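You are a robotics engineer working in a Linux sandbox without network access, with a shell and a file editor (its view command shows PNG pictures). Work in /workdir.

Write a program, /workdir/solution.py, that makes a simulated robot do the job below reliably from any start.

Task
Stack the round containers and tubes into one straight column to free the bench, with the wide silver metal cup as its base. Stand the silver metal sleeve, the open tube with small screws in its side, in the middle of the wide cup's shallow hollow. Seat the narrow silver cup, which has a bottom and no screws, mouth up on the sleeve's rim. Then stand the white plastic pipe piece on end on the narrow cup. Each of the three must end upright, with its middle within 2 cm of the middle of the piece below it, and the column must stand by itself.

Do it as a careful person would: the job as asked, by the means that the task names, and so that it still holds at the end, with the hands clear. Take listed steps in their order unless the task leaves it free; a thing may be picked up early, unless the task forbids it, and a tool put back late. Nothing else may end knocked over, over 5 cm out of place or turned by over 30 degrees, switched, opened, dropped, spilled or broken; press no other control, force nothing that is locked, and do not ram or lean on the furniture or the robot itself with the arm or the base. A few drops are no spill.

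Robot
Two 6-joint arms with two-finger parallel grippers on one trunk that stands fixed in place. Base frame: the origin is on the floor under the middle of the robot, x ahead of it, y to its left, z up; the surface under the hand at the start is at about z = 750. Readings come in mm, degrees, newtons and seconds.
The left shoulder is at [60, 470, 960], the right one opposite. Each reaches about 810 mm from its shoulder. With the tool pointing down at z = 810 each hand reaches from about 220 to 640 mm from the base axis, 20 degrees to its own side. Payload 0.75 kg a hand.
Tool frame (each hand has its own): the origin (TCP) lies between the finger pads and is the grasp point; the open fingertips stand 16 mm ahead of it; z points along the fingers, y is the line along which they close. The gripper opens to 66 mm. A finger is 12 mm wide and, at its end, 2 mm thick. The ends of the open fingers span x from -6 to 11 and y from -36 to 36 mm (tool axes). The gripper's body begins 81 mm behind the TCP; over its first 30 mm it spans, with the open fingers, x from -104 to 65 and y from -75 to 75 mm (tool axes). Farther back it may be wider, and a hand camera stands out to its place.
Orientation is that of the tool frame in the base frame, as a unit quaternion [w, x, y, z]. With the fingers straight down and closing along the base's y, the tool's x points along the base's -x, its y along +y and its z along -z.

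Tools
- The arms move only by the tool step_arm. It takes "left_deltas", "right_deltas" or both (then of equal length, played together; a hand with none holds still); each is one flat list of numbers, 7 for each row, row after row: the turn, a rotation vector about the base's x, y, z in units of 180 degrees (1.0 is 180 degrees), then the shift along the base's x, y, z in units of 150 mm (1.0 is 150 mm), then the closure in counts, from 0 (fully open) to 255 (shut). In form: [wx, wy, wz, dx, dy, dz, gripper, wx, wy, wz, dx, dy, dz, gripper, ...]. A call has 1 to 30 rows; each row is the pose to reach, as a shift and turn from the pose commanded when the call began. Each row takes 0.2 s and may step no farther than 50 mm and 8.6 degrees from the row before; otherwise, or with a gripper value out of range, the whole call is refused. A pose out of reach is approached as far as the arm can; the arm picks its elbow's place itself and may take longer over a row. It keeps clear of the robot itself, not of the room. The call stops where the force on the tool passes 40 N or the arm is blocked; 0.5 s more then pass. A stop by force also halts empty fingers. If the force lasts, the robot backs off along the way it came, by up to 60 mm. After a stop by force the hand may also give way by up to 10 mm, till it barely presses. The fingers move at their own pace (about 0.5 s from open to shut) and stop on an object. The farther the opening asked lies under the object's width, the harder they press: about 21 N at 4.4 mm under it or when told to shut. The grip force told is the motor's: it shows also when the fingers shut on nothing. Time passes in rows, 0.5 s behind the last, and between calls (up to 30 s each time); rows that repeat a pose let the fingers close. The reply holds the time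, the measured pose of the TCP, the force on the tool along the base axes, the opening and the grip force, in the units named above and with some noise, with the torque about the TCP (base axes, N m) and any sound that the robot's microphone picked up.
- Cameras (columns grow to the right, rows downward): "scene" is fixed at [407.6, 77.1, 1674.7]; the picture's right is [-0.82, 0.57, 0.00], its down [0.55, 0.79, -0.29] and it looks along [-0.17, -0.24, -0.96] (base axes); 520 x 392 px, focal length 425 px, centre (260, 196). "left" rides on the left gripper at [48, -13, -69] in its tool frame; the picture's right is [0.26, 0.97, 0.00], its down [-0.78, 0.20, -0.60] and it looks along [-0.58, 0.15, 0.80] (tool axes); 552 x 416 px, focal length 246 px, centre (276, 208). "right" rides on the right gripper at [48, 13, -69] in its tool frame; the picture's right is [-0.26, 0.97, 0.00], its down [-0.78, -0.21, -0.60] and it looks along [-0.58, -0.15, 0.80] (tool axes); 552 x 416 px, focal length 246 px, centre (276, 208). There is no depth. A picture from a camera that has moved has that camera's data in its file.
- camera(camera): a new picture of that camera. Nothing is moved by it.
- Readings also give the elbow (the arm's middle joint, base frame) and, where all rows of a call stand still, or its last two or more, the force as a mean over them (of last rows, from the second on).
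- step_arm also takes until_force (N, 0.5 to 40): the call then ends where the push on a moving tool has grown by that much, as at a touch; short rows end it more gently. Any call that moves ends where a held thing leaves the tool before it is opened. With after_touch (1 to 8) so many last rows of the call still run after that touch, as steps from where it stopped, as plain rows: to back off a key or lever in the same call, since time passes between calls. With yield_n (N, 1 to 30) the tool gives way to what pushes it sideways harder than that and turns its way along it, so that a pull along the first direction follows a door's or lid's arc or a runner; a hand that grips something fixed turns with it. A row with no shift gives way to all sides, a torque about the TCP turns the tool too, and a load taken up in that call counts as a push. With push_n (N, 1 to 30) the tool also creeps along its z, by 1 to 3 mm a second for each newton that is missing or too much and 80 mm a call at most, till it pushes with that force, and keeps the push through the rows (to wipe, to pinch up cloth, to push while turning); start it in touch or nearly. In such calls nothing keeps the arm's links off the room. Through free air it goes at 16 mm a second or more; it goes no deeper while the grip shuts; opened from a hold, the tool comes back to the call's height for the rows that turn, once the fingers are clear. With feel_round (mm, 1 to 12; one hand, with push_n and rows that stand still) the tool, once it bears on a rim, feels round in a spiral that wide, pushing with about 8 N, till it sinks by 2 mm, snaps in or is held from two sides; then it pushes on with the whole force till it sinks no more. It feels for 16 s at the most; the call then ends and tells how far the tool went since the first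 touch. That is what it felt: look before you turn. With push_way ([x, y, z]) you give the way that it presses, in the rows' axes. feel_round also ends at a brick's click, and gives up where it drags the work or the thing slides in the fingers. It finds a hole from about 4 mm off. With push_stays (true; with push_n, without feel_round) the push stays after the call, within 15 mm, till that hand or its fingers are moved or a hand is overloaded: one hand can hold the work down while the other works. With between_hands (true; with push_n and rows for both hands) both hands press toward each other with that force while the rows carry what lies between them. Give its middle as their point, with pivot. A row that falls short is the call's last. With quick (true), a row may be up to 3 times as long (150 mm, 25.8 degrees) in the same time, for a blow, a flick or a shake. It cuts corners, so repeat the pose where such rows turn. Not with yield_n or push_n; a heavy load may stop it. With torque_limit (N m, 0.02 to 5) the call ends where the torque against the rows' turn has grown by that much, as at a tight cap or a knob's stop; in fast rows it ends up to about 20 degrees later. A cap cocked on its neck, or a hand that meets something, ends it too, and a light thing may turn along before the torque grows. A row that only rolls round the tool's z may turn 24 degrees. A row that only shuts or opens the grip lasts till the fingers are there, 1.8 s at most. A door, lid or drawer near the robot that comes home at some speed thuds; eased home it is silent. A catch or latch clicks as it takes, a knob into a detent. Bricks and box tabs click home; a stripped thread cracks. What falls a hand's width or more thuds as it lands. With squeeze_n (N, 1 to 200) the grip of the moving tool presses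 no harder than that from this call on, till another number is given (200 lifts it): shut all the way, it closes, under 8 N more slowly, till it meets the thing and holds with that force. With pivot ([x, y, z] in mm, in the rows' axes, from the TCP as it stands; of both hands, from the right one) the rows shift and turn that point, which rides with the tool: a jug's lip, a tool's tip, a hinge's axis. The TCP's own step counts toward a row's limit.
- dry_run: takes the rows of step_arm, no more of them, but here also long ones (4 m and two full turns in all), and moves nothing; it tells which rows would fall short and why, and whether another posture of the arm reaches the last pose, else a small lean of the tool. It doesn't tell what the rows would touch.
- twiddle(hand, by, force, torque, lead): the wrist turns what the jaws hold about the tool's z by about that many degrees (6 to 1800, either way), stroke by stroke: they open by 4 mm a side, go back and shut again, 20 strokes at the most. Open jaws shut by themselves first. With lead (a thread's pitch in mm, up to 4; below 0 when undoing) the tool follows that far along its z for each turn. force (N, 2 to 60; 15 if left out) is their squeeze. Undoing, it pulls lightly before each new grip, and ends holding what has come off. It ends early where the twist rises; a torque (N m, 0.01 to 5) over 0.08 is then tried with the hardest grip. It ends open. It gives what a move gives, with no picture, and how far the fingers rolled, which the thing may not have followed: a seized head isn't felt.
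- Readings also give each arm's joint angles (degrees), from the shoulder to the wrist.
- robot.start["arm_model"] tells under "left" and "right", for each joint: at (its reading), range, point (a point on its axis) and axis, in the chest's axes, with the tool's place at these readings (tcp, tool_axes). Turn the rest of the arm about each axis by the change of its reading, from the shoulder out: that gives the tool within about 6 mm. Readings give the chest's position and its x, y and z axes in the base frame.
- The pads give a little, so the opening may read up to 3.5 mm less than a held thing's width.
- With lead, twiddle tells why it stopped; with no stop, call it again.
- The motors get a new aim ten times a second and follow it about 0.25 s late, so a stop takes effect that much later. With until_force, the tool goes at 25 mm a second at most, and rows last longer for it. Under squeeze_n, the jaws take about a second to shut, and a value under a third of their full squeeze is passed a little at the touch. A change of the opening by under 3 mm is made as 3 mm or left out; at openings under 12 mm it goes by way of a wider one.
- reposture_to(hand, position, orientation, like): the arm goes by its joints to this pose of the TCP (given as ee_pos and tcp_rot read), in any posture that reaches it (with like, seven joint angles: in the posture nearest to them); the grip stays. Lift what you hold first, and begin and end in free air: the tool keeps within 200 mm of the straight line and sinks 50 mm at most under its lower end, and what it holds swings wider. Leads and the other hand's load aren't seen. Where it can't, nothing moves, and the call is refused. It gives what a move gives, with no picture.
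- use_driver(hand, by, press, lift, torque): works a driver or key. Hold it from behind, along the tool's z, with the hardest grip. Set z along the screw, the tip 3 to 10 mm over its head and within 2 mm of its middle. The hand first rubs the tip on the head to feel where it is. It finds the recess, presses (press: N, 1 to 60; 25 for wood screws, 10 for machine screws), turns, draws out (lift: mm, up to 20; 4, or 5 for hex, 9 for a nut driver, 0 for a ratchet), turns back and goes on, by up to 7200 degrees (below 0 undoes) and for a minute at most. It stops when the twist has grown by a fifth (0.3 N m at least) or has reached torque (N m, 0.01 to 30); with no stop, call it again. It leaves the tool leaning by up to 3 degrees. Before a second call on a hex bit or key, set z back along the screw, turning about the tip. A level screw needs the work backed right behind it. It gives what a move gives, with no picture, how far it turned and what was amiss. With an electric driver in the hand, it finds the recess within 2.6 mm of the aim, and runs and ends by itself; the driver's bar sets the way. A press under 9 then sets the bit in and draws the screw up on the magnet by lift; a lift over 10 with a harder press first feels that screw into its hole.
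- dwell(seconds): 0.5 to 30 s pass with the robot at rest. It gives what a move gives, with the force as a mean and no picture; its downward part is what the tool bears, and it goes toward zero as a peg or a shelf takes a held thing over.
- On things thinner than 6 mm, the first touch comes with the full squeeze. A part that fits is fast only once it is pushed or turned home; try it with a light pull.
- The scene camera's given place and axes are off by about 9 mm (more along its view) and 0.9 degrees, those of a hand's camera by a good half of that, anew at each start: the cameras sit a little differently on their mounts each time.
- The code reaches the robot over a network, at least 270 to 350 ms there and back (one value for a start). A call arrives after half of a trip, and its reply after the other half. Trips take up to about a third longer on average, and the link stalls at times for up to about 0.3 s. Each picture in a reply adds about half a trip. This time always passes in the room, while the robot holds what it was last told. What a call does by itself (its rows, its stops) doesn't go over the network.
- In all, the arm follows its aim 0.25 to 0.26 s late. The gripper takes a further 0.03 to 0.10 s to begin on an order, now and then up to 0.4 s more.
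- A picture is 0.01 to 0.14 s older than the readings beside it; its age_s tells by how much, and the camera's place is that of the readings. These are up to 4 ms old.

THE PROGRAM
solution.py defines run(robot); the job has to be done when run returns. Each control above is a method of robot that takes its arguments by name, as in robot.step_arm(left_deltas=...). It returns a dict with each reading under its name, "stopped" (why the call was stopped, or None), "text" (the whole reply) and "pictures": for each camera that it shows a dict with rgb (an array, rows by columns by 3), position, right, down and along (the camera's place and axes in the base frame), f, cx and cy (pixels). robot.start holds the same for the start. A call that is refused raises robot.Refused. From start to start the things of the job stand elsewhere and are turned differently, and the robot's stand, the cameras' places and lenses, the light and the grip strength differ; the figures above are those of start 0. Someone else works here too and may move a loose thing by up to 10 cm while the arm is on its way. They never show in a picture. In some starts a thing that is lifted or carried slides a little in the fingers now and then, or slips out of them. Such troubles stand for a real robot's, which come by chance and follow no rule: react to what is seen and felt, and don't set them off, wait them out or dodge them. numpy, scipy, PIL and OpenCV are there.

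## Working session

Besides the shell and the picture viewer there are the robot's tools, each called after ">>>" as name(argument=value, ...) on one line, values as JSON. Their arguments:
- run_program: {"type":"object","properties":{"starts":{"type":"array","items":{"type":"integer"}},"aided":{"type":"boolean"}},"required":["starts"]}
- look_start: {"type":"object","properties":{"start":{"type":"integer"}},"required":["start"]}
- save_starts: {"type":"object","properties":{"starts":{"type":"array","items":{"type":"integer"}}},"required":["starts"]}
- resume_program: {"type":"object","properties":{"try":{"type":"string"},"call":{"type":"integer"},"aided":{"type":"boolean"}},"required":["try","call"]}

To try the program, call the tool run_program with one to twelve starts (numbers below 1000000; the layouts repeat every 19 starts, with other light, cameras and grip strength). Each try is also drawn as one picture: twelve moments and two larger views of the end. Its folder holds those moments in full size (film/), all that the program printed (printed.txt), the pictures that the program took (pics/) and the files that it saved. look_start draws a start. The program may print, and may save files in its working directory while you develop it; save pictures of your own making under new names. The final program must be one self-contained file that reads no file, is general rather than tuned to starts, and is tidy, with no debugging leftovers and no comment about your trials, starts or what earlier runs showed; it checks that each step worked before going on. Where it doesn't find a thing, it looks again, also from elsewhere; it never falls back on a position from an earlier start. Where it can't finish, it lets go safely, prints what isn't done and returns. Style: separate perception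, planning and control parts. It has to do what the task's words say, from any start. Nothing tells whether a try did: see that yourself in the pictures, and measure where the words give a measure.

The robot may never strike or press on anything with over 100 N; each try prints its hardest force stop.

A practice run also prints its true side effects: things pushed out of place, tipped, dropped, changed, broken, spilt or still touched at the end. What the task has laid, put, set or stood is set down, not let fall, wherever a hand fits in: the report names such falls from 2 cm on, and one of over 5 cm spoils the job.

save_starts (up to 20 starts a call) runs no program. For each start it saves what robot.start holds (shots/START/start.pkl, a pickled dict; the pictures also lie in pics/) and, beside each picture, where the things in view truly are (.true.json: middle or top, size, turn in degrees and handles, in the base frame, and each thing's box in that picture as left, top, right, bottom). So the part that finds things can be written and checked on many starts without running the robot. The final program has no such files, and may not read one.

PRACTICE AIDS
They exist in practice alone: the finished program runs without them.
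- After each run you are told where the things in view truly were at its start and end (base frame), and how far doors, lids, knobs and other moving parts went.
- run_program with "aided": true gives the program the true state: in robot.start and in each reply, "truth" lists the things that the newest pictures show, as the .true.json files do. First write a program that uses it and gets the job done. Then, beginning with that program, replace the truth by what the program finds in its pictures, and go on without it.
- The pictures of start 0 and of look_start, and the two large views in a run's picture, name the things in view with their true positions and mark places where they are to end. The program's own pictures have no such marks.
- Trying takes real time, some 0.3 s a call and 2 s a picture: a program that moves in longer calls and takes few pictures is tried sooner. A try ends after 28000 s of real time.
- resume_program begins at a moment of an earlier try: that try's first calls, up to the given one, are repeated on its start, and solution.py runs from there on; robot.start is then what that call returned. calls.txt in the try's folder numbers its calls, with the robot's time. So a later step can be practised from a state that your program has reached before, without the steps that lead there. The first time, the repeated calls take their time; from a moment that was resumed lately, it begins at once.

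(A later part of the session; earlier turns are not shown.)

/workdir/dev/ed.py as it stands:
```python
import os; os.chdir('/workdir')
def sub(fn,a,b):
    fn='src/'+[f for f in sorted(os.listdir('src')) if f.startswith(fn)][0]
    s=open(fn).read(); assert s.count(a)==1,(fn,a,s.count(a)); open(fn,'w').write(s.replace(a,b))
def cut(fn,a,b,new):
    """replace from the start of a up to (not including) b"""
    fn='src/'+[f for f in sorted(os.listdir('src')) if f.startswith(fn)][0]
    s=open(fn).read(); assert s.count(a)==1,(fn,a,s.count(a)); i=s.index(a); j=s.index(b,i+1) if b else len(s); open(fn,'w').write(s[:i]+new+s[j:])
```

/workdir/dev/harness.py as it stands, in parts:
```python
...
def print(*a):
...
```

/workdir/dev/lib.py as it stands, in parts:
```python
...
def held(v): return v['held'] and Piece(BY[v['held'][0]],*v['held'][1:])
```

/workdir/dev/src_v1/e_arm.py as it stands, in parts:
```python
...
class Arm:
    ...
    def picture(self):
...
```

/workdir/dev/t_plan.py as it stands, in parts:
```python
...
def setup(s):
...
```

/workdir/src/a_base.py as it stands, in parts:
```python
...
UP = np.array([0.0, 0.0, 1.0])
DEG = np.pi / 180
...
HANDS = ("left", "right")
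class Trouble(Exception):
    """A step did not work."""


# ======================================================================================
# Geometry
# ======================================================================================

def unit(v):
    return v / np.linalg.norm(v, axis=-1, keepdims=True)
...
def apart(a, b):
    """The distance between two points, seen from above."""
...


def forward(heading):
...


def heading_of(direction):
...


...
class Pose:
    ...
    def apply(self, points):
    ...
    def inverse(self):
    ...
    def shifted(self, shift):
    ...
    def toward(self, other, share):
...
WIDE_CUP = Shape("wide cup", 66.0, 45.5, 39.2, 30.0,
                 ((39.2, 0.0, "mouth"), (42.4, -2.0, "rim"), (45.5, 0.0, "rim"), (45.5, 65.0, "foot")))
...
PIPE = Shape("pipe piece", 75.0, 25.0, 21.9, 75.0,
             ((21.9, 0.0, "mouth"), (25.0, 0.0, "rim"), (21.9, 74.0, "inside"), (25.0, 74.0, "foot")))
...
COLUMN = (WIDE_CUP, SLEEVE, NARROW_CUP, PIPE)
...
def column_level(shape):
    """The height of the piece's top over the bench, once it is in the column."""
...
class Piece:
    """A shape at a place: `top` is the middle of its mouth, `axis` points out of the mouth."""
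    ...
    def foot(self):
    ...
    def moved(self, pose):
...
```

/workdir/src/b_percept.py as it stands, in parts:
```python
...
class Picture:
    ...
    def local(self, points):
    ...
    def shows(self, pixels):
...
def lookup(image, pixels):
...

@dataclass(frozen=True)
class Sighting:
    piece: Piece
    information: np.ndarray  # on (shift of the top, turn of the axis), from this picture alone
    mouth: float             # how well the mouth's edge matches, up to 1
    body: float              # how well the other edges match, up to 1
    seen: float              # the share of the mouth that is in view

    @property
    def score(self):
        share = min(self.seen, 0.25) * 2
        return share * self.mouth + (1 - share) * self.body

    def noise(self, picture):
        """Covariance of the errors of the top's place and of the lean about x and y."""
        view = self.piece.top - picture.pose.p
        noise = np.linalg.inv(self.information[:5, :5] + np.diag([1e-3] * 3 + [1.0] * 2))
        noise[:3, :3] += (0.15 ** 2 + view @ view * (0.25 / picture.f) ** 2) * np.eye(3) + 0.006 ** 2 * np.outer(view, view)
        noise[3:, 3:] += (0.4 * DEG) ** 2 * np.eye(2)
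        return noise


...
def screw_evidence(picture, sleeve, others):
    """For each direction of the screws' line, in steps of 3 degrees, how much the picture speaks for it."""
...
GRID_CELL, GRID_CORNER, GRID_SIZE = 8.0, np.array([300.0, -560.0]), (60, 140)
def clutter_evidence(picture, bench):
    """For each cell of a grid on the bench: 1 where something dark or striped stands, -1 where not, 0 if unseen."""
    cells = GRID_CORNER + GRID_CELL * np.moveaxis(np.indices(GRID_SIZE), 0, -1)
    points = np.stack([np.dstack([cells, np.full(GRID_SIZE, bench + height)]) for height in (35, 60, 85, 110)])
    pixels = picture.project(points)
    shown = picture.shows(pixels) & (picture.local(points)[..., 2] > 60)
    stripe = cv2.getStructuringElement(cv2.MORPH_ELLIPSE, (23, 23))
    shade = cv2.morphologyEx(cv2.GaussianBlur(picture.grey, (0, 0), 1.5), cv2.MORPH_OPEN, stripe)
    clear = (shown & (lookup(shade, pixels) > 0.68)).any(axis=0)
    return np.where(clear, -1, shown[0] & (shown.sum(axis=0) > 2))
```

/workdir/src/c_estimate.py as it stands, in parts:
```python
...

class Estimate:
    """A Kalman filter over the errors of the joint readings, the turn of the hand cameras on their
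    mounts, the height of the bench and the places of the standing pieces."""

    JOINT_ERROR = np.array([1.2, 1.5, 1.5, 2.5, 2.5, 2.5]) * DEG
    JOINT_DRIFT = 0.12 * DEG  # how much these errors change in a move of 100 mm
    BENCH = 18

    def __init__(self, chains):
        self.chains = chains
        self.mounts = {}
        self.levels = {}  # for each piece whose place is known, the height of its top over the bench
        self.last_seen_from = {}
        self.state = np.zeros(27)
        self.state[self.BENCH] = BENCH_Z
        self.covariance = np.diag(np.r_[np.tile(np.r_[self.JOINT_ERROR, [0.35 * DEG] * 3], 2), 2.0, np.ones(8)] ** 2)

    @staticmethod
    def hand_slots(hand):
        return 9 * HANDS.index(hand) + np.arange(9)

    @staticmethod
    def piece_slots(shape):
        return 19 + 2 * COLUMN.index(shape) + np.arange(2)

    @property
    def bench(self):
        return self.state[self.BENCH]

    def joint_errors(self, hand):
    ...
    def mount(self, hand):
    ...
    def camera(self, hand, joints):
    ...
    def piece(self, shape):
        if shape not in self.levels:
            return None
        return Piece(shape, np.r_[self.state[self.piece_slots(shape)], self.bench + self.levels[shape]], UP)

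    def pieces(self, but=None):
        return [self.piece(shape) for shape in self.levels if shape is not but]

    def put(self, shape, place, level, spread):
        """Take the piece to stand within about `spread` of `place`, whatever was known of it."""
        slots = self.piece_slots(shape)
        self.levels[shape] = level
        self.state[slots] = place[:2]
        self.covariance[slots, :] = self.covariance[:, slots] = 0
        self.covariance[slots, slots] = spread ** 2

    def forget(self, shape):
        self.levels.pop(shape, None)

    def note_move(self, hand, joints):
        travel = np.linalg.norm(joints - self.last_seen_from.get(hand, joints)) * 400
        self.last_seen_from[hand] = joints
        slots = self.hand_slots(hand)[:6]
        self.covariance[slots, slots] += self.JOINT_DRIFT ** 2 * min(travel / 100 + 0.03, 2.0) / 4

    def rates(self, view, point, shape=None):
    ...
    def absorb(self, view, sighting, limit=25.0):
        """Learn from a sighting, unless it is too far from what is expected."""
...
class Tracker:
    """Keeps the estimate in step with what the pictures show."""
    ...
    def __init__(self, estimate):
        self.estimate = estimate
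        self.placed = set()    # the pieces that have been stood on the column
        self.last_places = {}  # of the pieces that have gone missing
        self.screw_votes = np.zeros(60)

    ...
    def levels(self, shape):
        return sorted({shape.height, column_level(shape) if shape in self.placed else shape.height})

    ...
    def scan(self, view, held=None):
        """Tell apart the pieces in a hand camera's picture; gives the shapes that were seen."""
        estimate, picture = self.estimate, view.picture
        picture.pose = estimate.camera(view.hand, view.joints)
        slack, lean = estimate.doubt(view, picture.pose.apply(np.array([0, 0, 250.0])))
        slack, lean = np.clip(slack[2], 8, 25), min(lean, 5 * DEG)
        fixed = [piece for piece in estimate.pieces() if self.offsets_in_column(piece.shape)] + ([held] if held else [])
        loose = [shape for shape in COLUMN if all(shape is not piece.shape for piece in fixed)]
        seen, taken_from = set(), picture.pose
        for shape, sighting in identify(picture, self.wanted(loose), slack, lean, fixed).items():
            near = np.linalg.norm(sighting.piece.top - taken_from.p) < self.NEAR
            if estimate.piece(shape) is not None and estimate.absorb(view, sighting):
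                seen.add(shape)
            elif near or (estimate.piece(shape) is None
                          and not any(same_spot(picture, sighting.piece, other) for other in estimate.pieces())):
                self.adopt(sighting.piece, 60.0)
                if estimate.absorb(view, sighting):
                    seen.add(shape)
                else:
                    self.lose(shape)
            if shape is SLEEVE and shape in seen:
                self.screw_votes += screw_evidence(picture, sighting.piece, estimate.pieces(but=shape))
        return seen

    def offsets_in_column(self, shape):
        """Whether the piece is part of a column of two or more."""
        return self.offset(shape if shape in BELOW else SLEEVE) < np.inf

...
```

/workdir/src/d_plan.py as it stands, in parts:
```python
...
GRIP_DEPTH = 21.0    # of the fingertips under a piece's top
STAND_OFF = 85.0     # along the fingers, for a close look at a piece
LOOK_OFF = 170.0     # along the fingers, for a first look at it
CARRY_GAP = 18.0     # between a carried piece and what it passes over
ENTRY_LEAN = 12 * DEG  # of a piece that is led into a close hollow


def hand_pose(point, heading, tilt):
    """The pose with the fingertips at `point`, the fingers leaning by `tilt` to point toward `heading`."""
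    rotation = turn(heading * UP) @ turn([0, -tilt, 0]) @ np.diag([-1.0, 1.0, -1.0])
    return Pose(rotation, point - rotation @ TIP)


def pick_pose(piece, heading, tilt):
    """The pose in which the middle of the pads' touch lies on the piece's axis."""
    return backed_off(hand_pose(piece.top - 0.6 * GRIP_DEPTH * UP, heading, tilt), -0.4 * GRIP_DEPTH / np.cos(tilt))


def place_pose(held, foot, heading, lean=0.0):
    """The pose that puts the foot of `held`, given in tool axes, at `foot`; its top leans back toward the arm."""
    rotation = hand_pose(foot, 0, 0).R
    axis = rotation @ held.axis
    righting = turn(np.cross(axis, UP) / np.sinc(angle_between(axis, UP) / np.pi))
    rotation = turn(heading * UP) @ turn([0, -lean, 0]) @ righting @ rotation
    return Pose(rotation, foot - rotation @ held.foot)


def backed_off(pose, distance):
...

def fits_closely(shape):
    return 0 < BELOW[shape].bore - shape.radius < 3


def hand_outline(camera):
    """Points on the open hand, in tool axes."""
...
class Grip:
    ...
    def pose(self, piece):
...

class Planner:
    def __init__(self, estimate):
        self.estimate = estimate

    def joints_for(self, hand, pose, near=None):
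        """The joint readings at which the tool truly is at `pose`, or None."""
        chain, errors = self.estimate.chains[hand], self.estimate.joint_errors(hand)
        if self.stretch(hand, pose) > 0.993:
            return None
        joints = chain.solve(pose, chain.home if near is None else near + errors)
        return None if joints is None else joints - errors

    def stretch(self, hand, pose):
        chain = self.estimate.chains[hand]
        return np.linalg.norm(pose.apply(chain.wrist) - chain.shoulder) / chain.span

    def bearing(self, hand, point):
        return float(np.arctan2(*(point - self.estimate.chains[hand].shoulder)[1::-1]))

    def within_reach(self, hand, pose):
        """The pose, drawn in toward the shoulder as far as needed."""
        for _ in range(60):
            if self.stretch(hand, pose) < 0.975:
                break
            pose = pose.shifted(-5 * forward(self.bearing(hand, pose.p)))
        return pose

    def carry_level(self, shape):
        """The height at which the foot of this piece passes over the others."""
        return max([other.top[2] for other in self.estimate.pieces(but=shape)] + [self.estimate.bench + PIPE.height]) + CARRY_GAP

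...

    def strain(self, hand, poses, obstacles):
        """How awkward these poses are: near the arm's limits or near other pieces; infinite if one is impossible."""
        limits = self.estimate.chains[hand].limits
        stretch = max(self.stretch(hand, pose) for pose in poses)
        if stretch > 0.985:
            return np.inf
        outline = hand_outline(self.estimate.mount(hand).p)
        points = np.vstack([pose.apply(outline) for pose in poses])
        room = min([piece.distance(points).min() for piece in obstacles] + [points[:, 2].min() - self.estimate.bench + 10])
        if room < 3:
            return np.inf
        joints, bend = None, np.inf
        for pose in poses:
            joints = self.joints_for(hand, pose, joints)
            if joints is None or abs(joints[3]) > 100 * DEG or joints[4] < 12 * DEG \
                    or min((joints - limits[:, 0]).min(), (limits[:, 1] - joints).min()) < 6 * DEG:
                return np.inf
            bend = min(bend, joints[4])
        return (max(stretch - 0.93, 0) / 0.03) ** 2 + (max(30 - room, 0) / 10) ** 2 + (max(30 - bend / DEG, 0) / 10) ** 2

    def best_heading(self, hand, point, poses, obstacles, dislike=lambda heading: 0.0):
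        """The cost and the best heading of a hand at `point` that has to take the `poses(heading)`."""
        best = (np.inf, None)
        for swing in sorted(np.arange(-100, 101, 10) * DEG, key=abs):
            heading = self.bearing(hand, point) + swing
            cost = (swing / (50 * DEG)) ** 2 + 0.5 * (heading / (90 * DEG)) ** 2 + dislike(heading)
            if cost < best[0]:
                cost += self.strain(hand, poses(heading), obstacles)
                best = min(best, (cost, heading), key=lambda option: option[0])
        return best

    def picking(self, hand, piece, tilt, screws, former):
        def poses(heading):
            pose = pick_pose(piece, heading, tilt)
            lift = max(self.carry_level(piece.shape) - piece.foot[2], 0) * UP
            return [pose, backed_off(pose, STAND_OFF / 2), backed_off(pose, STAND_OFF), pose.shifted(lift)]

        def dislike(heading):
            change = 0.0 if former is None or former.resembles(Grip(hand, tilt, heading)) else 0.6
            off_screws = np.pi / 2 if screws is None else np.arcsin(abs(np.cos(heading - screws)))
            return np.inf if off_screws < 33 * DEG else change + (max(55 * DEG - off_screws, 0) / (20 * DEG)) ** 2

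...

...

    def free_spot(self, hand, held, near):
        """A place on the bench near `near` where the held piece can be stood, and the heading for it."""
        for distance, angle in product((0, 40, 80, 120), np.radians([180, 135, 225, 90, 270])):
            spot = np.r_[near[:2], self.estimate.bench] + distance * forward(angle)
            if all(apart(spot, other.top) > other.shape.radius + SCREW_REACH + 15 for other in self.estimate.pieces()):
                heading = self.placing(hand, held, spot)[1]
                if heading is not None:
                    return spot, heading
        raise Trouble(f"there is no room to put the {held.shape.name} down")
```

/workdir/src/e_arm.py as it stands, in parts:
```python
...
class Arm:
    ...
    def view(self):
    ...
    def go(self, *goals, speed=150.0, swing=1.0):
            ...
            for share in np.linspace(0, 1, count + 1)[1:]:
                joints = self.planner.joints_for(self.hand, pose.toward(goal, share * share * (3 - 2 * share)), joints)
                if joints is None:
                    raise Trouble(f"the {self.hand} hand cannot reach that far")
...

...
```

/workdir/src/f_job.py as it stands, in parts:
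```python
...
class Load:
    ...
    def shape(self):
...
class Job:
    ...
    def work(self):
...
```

View /workdir/dev/m.png

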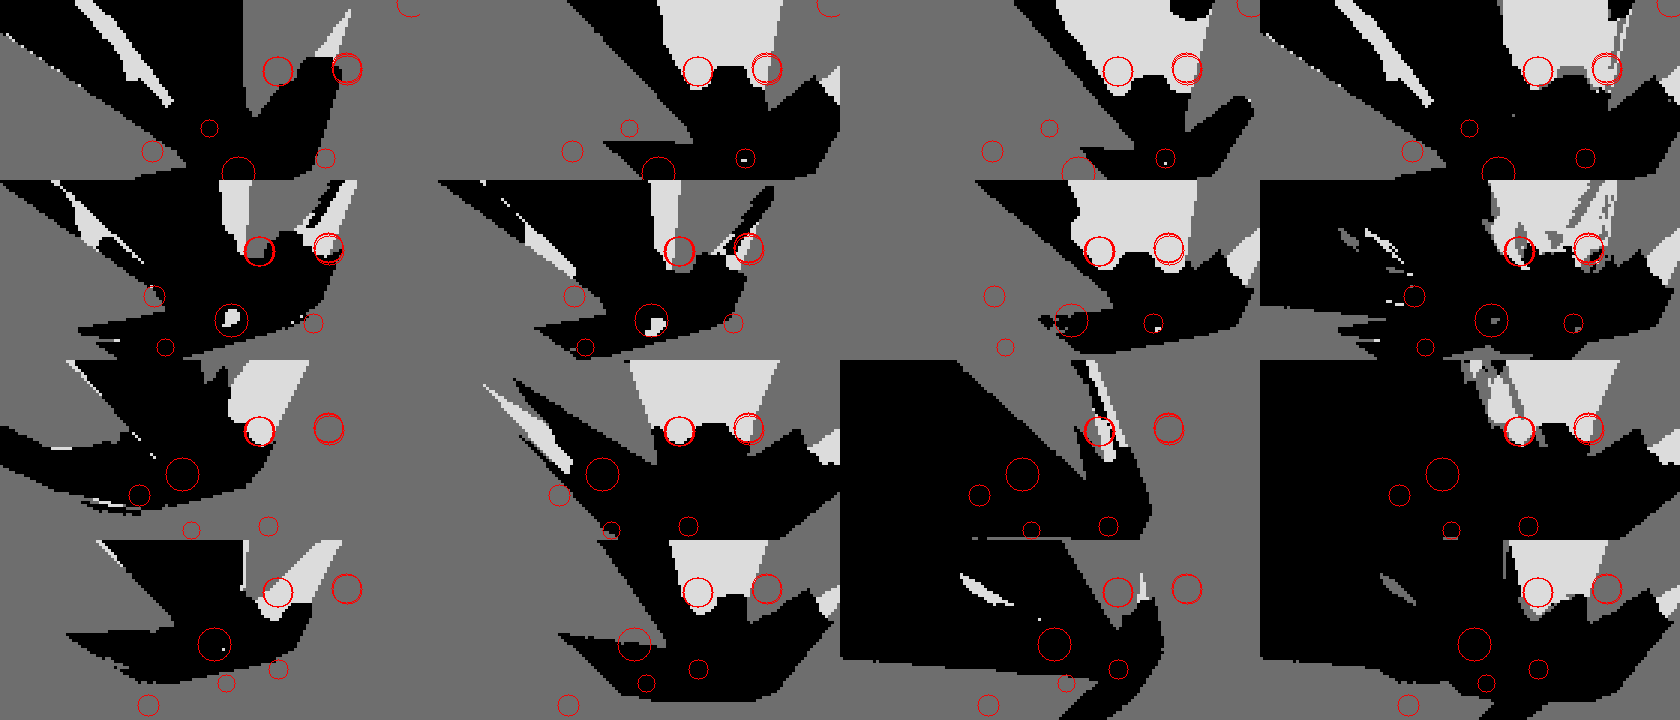

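```bash
cd /workdir; export OMP_NUM_THREADS=1 OPENBLAS_NUM_THREADS=1; cp -r src dev/src_v2; python - <<'E'
exec(open('/workdir/dev/ed.py').read())
sub('a','''    """A step did not work."""
''','''    """A step did not work."""
    weight = 1


class Missing(Trouble):
    """A piece was not found on the whole bench."""
    weight = 8
''')
sub('b','''    shown = picture.shows(pixels) & (picture.local(points)[..., 2] > 60)
    stripe = cv2.getStructuringElement(cv2.MORPH_ELLIPSE, (23, 23))
''','''    stripe = cv2.getStructuringElement(cv2.MORPH_ELLIPSE, (23, 23))
    shown = picture.shows(pixels) & (picture.local(points)[..., 2] > 60) \\
        & (lookup(cv2.dilate(picture.blocked, stripe), pixels) == 0)
''')
sub('c','''class Estimate:
''','''class Clutter:
    """Where other things stand on the bench; one height is taken for all of them."""

    HEIGHT, FAR = 190.0, 200.0

    def __init__(self):
        self.votes = np.zeros(GRID_SIZE)
        self.room = np.full(GRID_SIZE, self.FAR)

    def add(self, evidence):
        self.votes += evidence
        taken = cv2.morphologyEx((self.votes > 0).astype(np.uint8), cv2.MORPH_OPEN, np.ones((5, 5), np.uint8))
        outside, inside = (cv2.distanceTransform(mask, cv2.DIST_L2, 5) for mask in (1 - taken, taken))
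        self.room = GRID_CELL * np.minimum(outside - inside, self.FAR / GRID_CELL)

    def distance(self, points, bench):
        """How near the nearest of the points comes; negative inside."""
        cells = (points[points[:, 2] < bench + self.HEIGHT, :2] - GRID_CORNER) / GRID_CELL
        return lookup(self.room, cells[:, ::-1]).min(initial=self.FAR)


class Estimate:
''')
sub('c','''        self.last_seen_from = {}
''','''        self.fallen = {}  # the pieces that do not stand, as they were last seen
        self.clutter = Clutter()
        self.last_seen_from = {}
''')
sub('c','''        self.levels = {}  # for each piece whose place is known, the height of its top over the bench''','''        self.levels = {}  # for each standing piece whose place is known, the height of its top over the bench''')
sub('c','''        if shape not in self.levels:
            return None
        return Piece(shape, np.r_[self.state[self.piece_slots(shape)], self.bench + self.levels[shape]], UP)

    def pieces(self, but=None):
        return [self.piece(shape) for shape in self.levels if shape is not but]
''','''        if shape not in self.levels:
            return self.fallen.get(shape)
        return Piece(shape, np.r_[self.state[self.piece_slots(shape)], self.bench + self.levels[shape]], UP)

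    def pieces(self, but=None):
        return [self.piece(shape) for shape in (*self.levels, *self.fallen) if shape is not but]
''')
sub('c','''        self.levels[shape] = level
        self.state[slots]''','''        self.forget(shape)
        self.levels[shape] = level
        self.state[slots]''')
sub('c','''        self.levels.pop(shape, None)
''','''        self.levels.pop(shape, None)
        self.fallen.pop(shape, None)

    def loosen(self, shape, spread):
        """Allow for the piece having been pushed by about `spread`."""
        slots = self.piece_slots(shape)
        self.covariance[slots, slots] += spread ** 2
''')
sub('c','''        self.placed = set()    # the pieces that have been stood on the column''','''        self.handled = set()   # the pieces that have been in a hand, and so may stand on the column''')
sub('c','''if shape in self.placed else''','''if shape in self.handled else''')
sub('c','''if self.offsets_in_column(piece.shape)]''','''if self.is_stacked(piece.shape)]''')
sub('c','''    def offsets_in_column(self, shape):''','''    def is_stacked(self, shape):''')
sub('c','''            if estimate.piece(shape) is not None and estimate.absorb(view, sighting):''','''            if shape in estimate.levels and estimate.absorb(view, sighting):''')
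sub('c','''                self.screw_votes += screw_evidence(picture, sighting.piece, estimate.pieces(but=shape))
        return seen
''','''                self.screw_votes += screw_evidence(picture, sighting.piece, estimate.pieces(but=shape))
        picture.pose = estimate.camera(view.hand, view.joints)
        estimate.clutter.add(clutter_evidence(picture, estimate.bench))
        return seen
''')
sub('d','''ENTRY_LEAN = 12 * DEG  # of''','''ENTRY_LEAN = 15 * DEG  # of''')
sub('d','''        if self.stretch(hand, pose) > 0.993:
            return None
''','''        if self.stretch(hand, pose) > 0.998:
            return None
''')
cut('d','    def bearing(self, hand, point):','    def carry_level','''    def bearing(self, hand, point):
        return heading_of(point - self.estimate.chains[hand].shoulder)

    def within_reach(self, hand, pose, stretch=0.975):
        """The pose, drawn in toward the shoulder as far as needed."""
        chain = self.estimate.chains[hand]
        wrist = pose.apply(chain.wrist) - chain.shoulder
        excess = np.linalg.norm(wrist[:2]) - np.sqrt(max((stretch * chain.span) ** 2 - wrist[2] ** 2, 0))
        return pose.shifted(-max(excess, 0) * forward(heading_of(wrist)))

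''')
sub('e','''                joints = self.planner.joints_for(self.hand, pose.toward(goal, share * share * (3 - 2 * share)), joints)
''','''                step = self.planner.within_reach(self.hand, pose.toward(goal, share * share * (3 - 2 * share)), 0.994)
                joints = self.planner.joints_for(self.hand, step, joints)
''')
E
python - <<'E'
exec(open('/workdir/dev/t_plan.py').read().split("if __name__")[0])
E,c,s=setup(0); ch=E.chains['left']; print(ch.wrist,ch.span,ch.shoulder,ch.home_points,ch.home_axes,np.degrees(ch.home)); print(E.mounts['left'].p)
E
```

```text
[  -0.12    0.04 -199.71] 605.8181841338646 [ 60.39 469.89 960.  ] [[  60.39  469.89  912.  ]
 [  60.39  469.89  960.  ]
 [ 129.87  347.77 1231.7 ]
 [ 228.33  174.55 1248.4 ]
 [ 277.62   87.94 1256.7 ]
 [ 276.92   88.94 1152.  ]] [[ 0.    0.   -1.  ]
 [ 0.87  0.49  0.  ]
 [ 0.87  0.49  0.  ]
 [-0.49  0.87 -0.08]
 [ 0.87  0.49 -0.  ]
 [ 0.01 -0.01  1.  ]] [60.36 16.11 69.11  0.07 95.43 60.29]
[ 47.31 -12.85 -68.92]
```

View /workdir/start0/pics/000_scene.png

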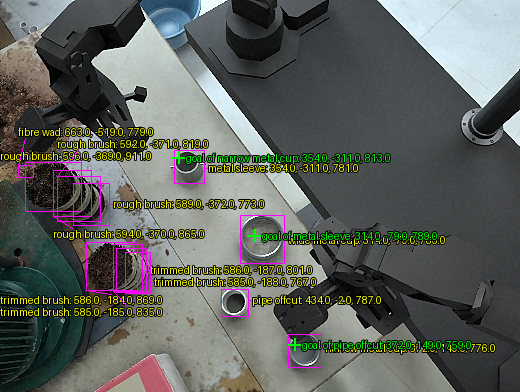

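```bash
cd /workdir; export OMP_NUM_THREADS=1 OPENBLAS_NUM_THREADS=1; python - <<'E'
exec(open('/workdir/dev/ed.py').read())
sub('a','''    @property
    def flipped(self):''','''    @property
    def lies(self):
        return abs(self.axis[2]) < 0.5

    @property
    def flipped(self):''')
sub('d','''CARRY_GAP = 18.0     # between a carried piece and what it passes over
''','''CARRY_GAP = 18.0     # between a carried piece and another that it passes over
LOW_GAP = 28.0       # between a carried piece and the bench, or another that it passes by
''')
cut('d','def pick_pose(piece, heading, tilt):','def place_pose','''def pick_pose(piece, heading, tilt):
    """The pose in which the middle of the pads' touch lies on the piece's axis, near its top."""
    depth, beyond = (9.5, 7.0) if piece.lies else (0.6 * GRIP_DEPTH, 0.4 * GRIP_DEPTH / np.cos(tilt))
    return backed_off(hand_pose(piece.top - depth * piece.axis, heading, tilt), -beyond)


''')
cut('d','@dataclass(frozen=True)\nclass Grip:','class Planner:','''@dataclass(frozen=True)
class Grip:
    """How a hand takes a piece.  On a lying piece the fingers point toward its foot, which settles the heading."""
    hand: str
    tilt: float
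    heading: float = 0.0

    def pose(self, piece):
        return pick_pose(piece, heading_of(-self.tilt * piece.axis) if piece.lies else self.heading, self.tilt)

    def resembles(self, other):
        return other.hand == self.hand and other.tilt == self.tilt and abs(other.heading - self.heading) < 6 * DEG


''')
sub('d','''    def stretch(self, hand, pose):''','''    def posture(self, hand, pose, near=None):
        """Like `joints_for`, but always with the wrist bent the same way."""
        joints = self.joints_for(hand, pose, near)
        if joints is None:
            return None
        if np.sin(joints[4] + self.estimate.joint_errors(hand)[4]) < 0:
            joints = joints * [1, 1, 1, 1, -1, 1] + np.array([0, 0, 0, np.pi, 0, np.pi])
        return (joints + np.pi) % (2 * np.pi) - np.pi

    def stretch(self, hand, pose):''')
cut('d','    def strain(self, hand, poses, obstacles):','    def best_heading','''    def room(self, hand, poses, obstacles):
        """How near the open hand comes in these poses: to the obstacles or the bench, and to the clutter."""
        outline, bench = hand_outline(self.estimate.mount(hand).p), self.estimate.bench
        points = np.vstack([pose.apply(outline) for pose in poses])
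        return (min([piece.distance(points).min() for piece in obstacles] + [2 * (points[:, 2].min() - bench - 4)]),
                self.estimate.clutter.distance(points, bench))

    def strain(self, hand, poses, obstacles):
        """How awkward these poses are: near the arm's limits or near other things; infinite if one is impossible."""
        limits = self.estimate.chains[hand].limits
        stretch = max(self.stretch(hand, pose) for pose in poses)
        if stretch > 0.985:
            return np.inf
        room, clutter_room = self.room(hand, poses, obstacles)
        if room < 3:
            return np.inf
        joints, bend = None, np.inf
        for pose in poses:
            joints = self.posture(hand, pose, joints)
            if joints is None or abs(joints[3]) > 125 * DEG or joints[4] < 12 * DEG \\
                    or min((joints - limits[:, 0]).min(), (limits[:, 1] - joints).min()) < 6 * DEG:
                return np.inf
            bend = min(bend, joints[4])
        return (shortfall(0.93, stretch, -0.03) + shortfall(30, room, 10) + shortfall(30 * DEG, bend, 10 * DEG)
                + 4 * np.log1p(shortfall(20, clutter_room, 20)))

''')
sub('d','''def fits_closely(shape):''','''def shortfall(wanted, value, scale):
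    """The cost of `value` being under `wanted`, or over it where `scale` is negative."""
    return max((wanted - value) / scale, 0) ** 2


def fits_closely(shape):''')
sub('d','''change + (max(55 * DEG - off_screws, 0) / (20 * DEG)) ** 2''','''change + shortfall(55 * DEG, off_screws, 20 * DEG)''')
sub('d','''            lift = max(self.carry_level(piece.shape) - piece.foot[2], 0) * UP
            return [pose, backed_off(pose, STAND_OFF / 2), backed_off(pose, STAND_OFF), pose.shifted(lift)]
''','''            return self.coming_and_going(pick_pose(piece, heading, tilt))
''')
sub('d','''            pose = pick_pose(piece, heading, tilt)
            return self.coming''','''            return self.coming''')
sub('d','''    def picking(self, hand''','''    @staticmethod
    def coming_and_going(pose):
        return [pose, backed_off(pose, STAND_OFF / 2), backed_off(pose, STAND_OFF), pose.shifted(2 * LOW_GAP * UP)]

    def picking(self, hand''')
cut('d','    def free_spot(self, hand, held, near):',None,'''    def free_spot(self, hand, held, near):
        """The cost of standing `held` on the bench at the best free spot near `near`, that spot and the heading."""
        best, others = (np.inf, None, None), self.estimate.pieces(but=held.shape)
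        for distance, angle in [(0, 0), *product((45, 90, 135), np.arange(0, 360, 45) * DEG)]:
            spot = np.r_[near[:2], self.estimate.bench] + distance * forward(angle)
            room = min([other.distance(spot + 25 * UP) for other in others]
                       + [self.estimate.clutter.distance(spot[None], self.estimate.bench)]) - held.shape.radius
            cost = distance / 60 + shortfall(60, room, 20) + shortfall(INNER_BENCH[1], spot[0], -40)
            if room > 25 and spot[0] >= min(near[0], INNER_BENCH[0]) and cost < best[0]:
                more, heading = self.best_heading(
                    hand, spot, lambda heading: self.coming_and_going(place_pose(held, spot, heading)), others)
                best = min(best, (cost + more, spot, heading), key=lambda option: option[0])
        return best

    def righting(self, piece, former=None):
        """The best way to take a lying piece so that it can be stood up, and the piece with the end that is to be its top."""
        best, others = (np.inf, None, None), self.estimate.pieces(but=piece.shape)
        for hand, tilt, end in product(HANDS, RIGHTING_TILTS, [piece] + [piece.flipped] * (piece.shape is PIPE)):
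            grip = Grip(hand, tilt)
            cost = self.strain(hand, self.coming_and_going(grip.pose(end)), others) + 2 * (grip != former or end is not piece)
            if cost < best[0]:
                cost += self.free_spot(hand, end.moved(grip.pose(end).inverse()), piece.middle)[0]
                best = min(best, (cost, grip, end), key=lambda option: option[0])
        self.cost = best[0]  # DEV
        if best[1] is None:
            raise Trouble(f"no hand can stand the {piece.shape.name} up")
        return best[1:]


''')
sub('d','''

def hand_pose(''','''RIGHTING_TILTS = np.array([-37, -30, 45, 53]) * DEG  # of the fingers on a lying piece; a quarter turn stands it up
INNER_BENCH = (300.0, 460.0)  # the range of x in which a piece is best put down


def hand_pose(''')
E
cat > dev/t_right.py <<'E'
exec(open('/workdir/dev/t_plan.py').read().split("if __name__")[0])
rng=np.random.default_rng(0); res=[]
for s in range(19):
    E,clutter,scr=setup(s); P=Planner(E); K=Tracker(E); out=[]; t0=time.time()
    for sh in COLUMN[1:]:
        p0=E.piece(sh).top; w=E.piece(WIDE_CUP).top; E.forget(sh)
        for i in range(4):
            p=p0+rng.uniform(0,.7)*(w-p0)+rng.uniform(30,110)*forward(rng.uniform(0,6.28))
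            if p[0]<260 or any(apart(p,o.top)<o.shape.radius+42 for o in E.pieces()+clutter): continue
            ax=forward(rng.uniform(0,6.28)); pc=Piece(sh,np.r_[p[:2],750+sh.radius]+ax*sh.height/2,ax)
            try:
                g,e=P.righting(pc); out.append(f'{g.hand[0]}{g.tilt/DEG:.0f}:{P.cost-2:.0f}'); res.append(1)
            except Trouble: out.append('F(%s %d,%d h%d)'%(sh.name[0],*p[:2],heading_of(ax)/DEG)); res.append(0)
        E.put(sh,w,column_level(sh),1)
    print(s,*out,'%.1fs'%((time.time()-t0)/len(out)))
print(np.mean(res),len(res))
E
python dev/t_right.py
```

```text
0 r-30:2 r-30:1 r-30:1 F(n 269,95 h107) F(n 377,104 h-118) F(n 286,98 h-1) l-30:2 l-30:2 l-30:4 0.2s
1 F(s 363,-178 h30) r-30:1 l-30:4 l53:1 l-30:1 l-30:3 0.2s
2 F(s 417,-49 h-26) F(s 446,-28 h-6) F(n 356,189 h-25) F(n 348,123 h10) r-30:2 l-30:1 0.2s
3 r53:0 r53:0 F(n 449,155 h15) F(n 446,239 h-125) l-30:3 l-30:2 l-30:1 0.2s
4 r53:0 r-30:1 F(s 370,-80 h142) l-37:0 0.2s
5 F(s 495,-172 h142) r-30:1 r45:0 F(n 385,92 h-104) F(n 450,96 h-69) F(n 440,80 h-13) F(p 466,-126 h23) 0.1s
6 F(s 492,-194 h115) F(n 589,13 h-178) F(p 338,26 h-49) l-30:1 l-30:1 0.3s
7 r53:0 r-37:2 r-37:1 F(n 446,60 h-156) F(n 490,121 h-109) F(p 296,72 h130) l53:1 l-37:2 l-30:1 0.2s
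8 r-30:3 F(s 341,-134 h49) l-37:0 F(n 424,214 h-8) l-30:1 l-30:8 l-30:1 0.2s
9 r-30:1 r-30:4 F(s 516,-119 h153) l-30:1 l-37:0 F(n 391,35 h-15) F(n 318,22 h-6) r-30:2 r-30:2 0.2s
10 r45:1 r-30:1 r45:0 F(s 310,-336 h-168) l-37:1 F(n 365,54 h-116) F(n 269,82 h-23) F(n 372,79 h-38) r-30:1 0.1s
11 r-30:1 F(s 450,-158 h-152) r-37:1 F(s 441,-211 h-147) r-30:5 F(n 387,-15 h-5) F(n 517,74 h-45) r-30:1 0.1s
12 F(s 384,-110 h156) r-30:1 l-37:9 F(n 455,79 h-79) l-37:3 l-30:1 l-37:5 0.2s
13 F(s 261,-228 h59) F(s 290,-156 h80) l-30:7 l53:7 l-30:4 0.2s
14 F(s 393,-215 h-149) F(s 435,-150 h42) l-30:4 F(p 432,-8 h9) F(p 415,18 h-170) l53:11 0.0s
15 F(s 405,-215 h67) r53:1 r-37:2 r-37:1 F(n 437,48 h137) F(n 421,71 h-13) F(n 568,40 h23) l-30:1 l-30:1 l-30:1 l-30:1 0.3s
16 r-37:2 F(s 314,-143 h-6) F(s 358,-147 h71) r-30:4 F(n 394,-19 h-31) F(n 502,65 h44) l-30:1 l-30:1 l-30:2 0.2s
17 F(s 348,-77 h-127) F(n 522,98 h-91) F(n 488,64 h-3) F(p 340,100 h128) l-30:1 0.1s
18 F(s 328,-127 h86) F(s 356,-143 h126) F(s 353,-116 h131) l-37:1 l53:1 l-37:2 l-30:2 0.1s
0.5735294117647058 136
```

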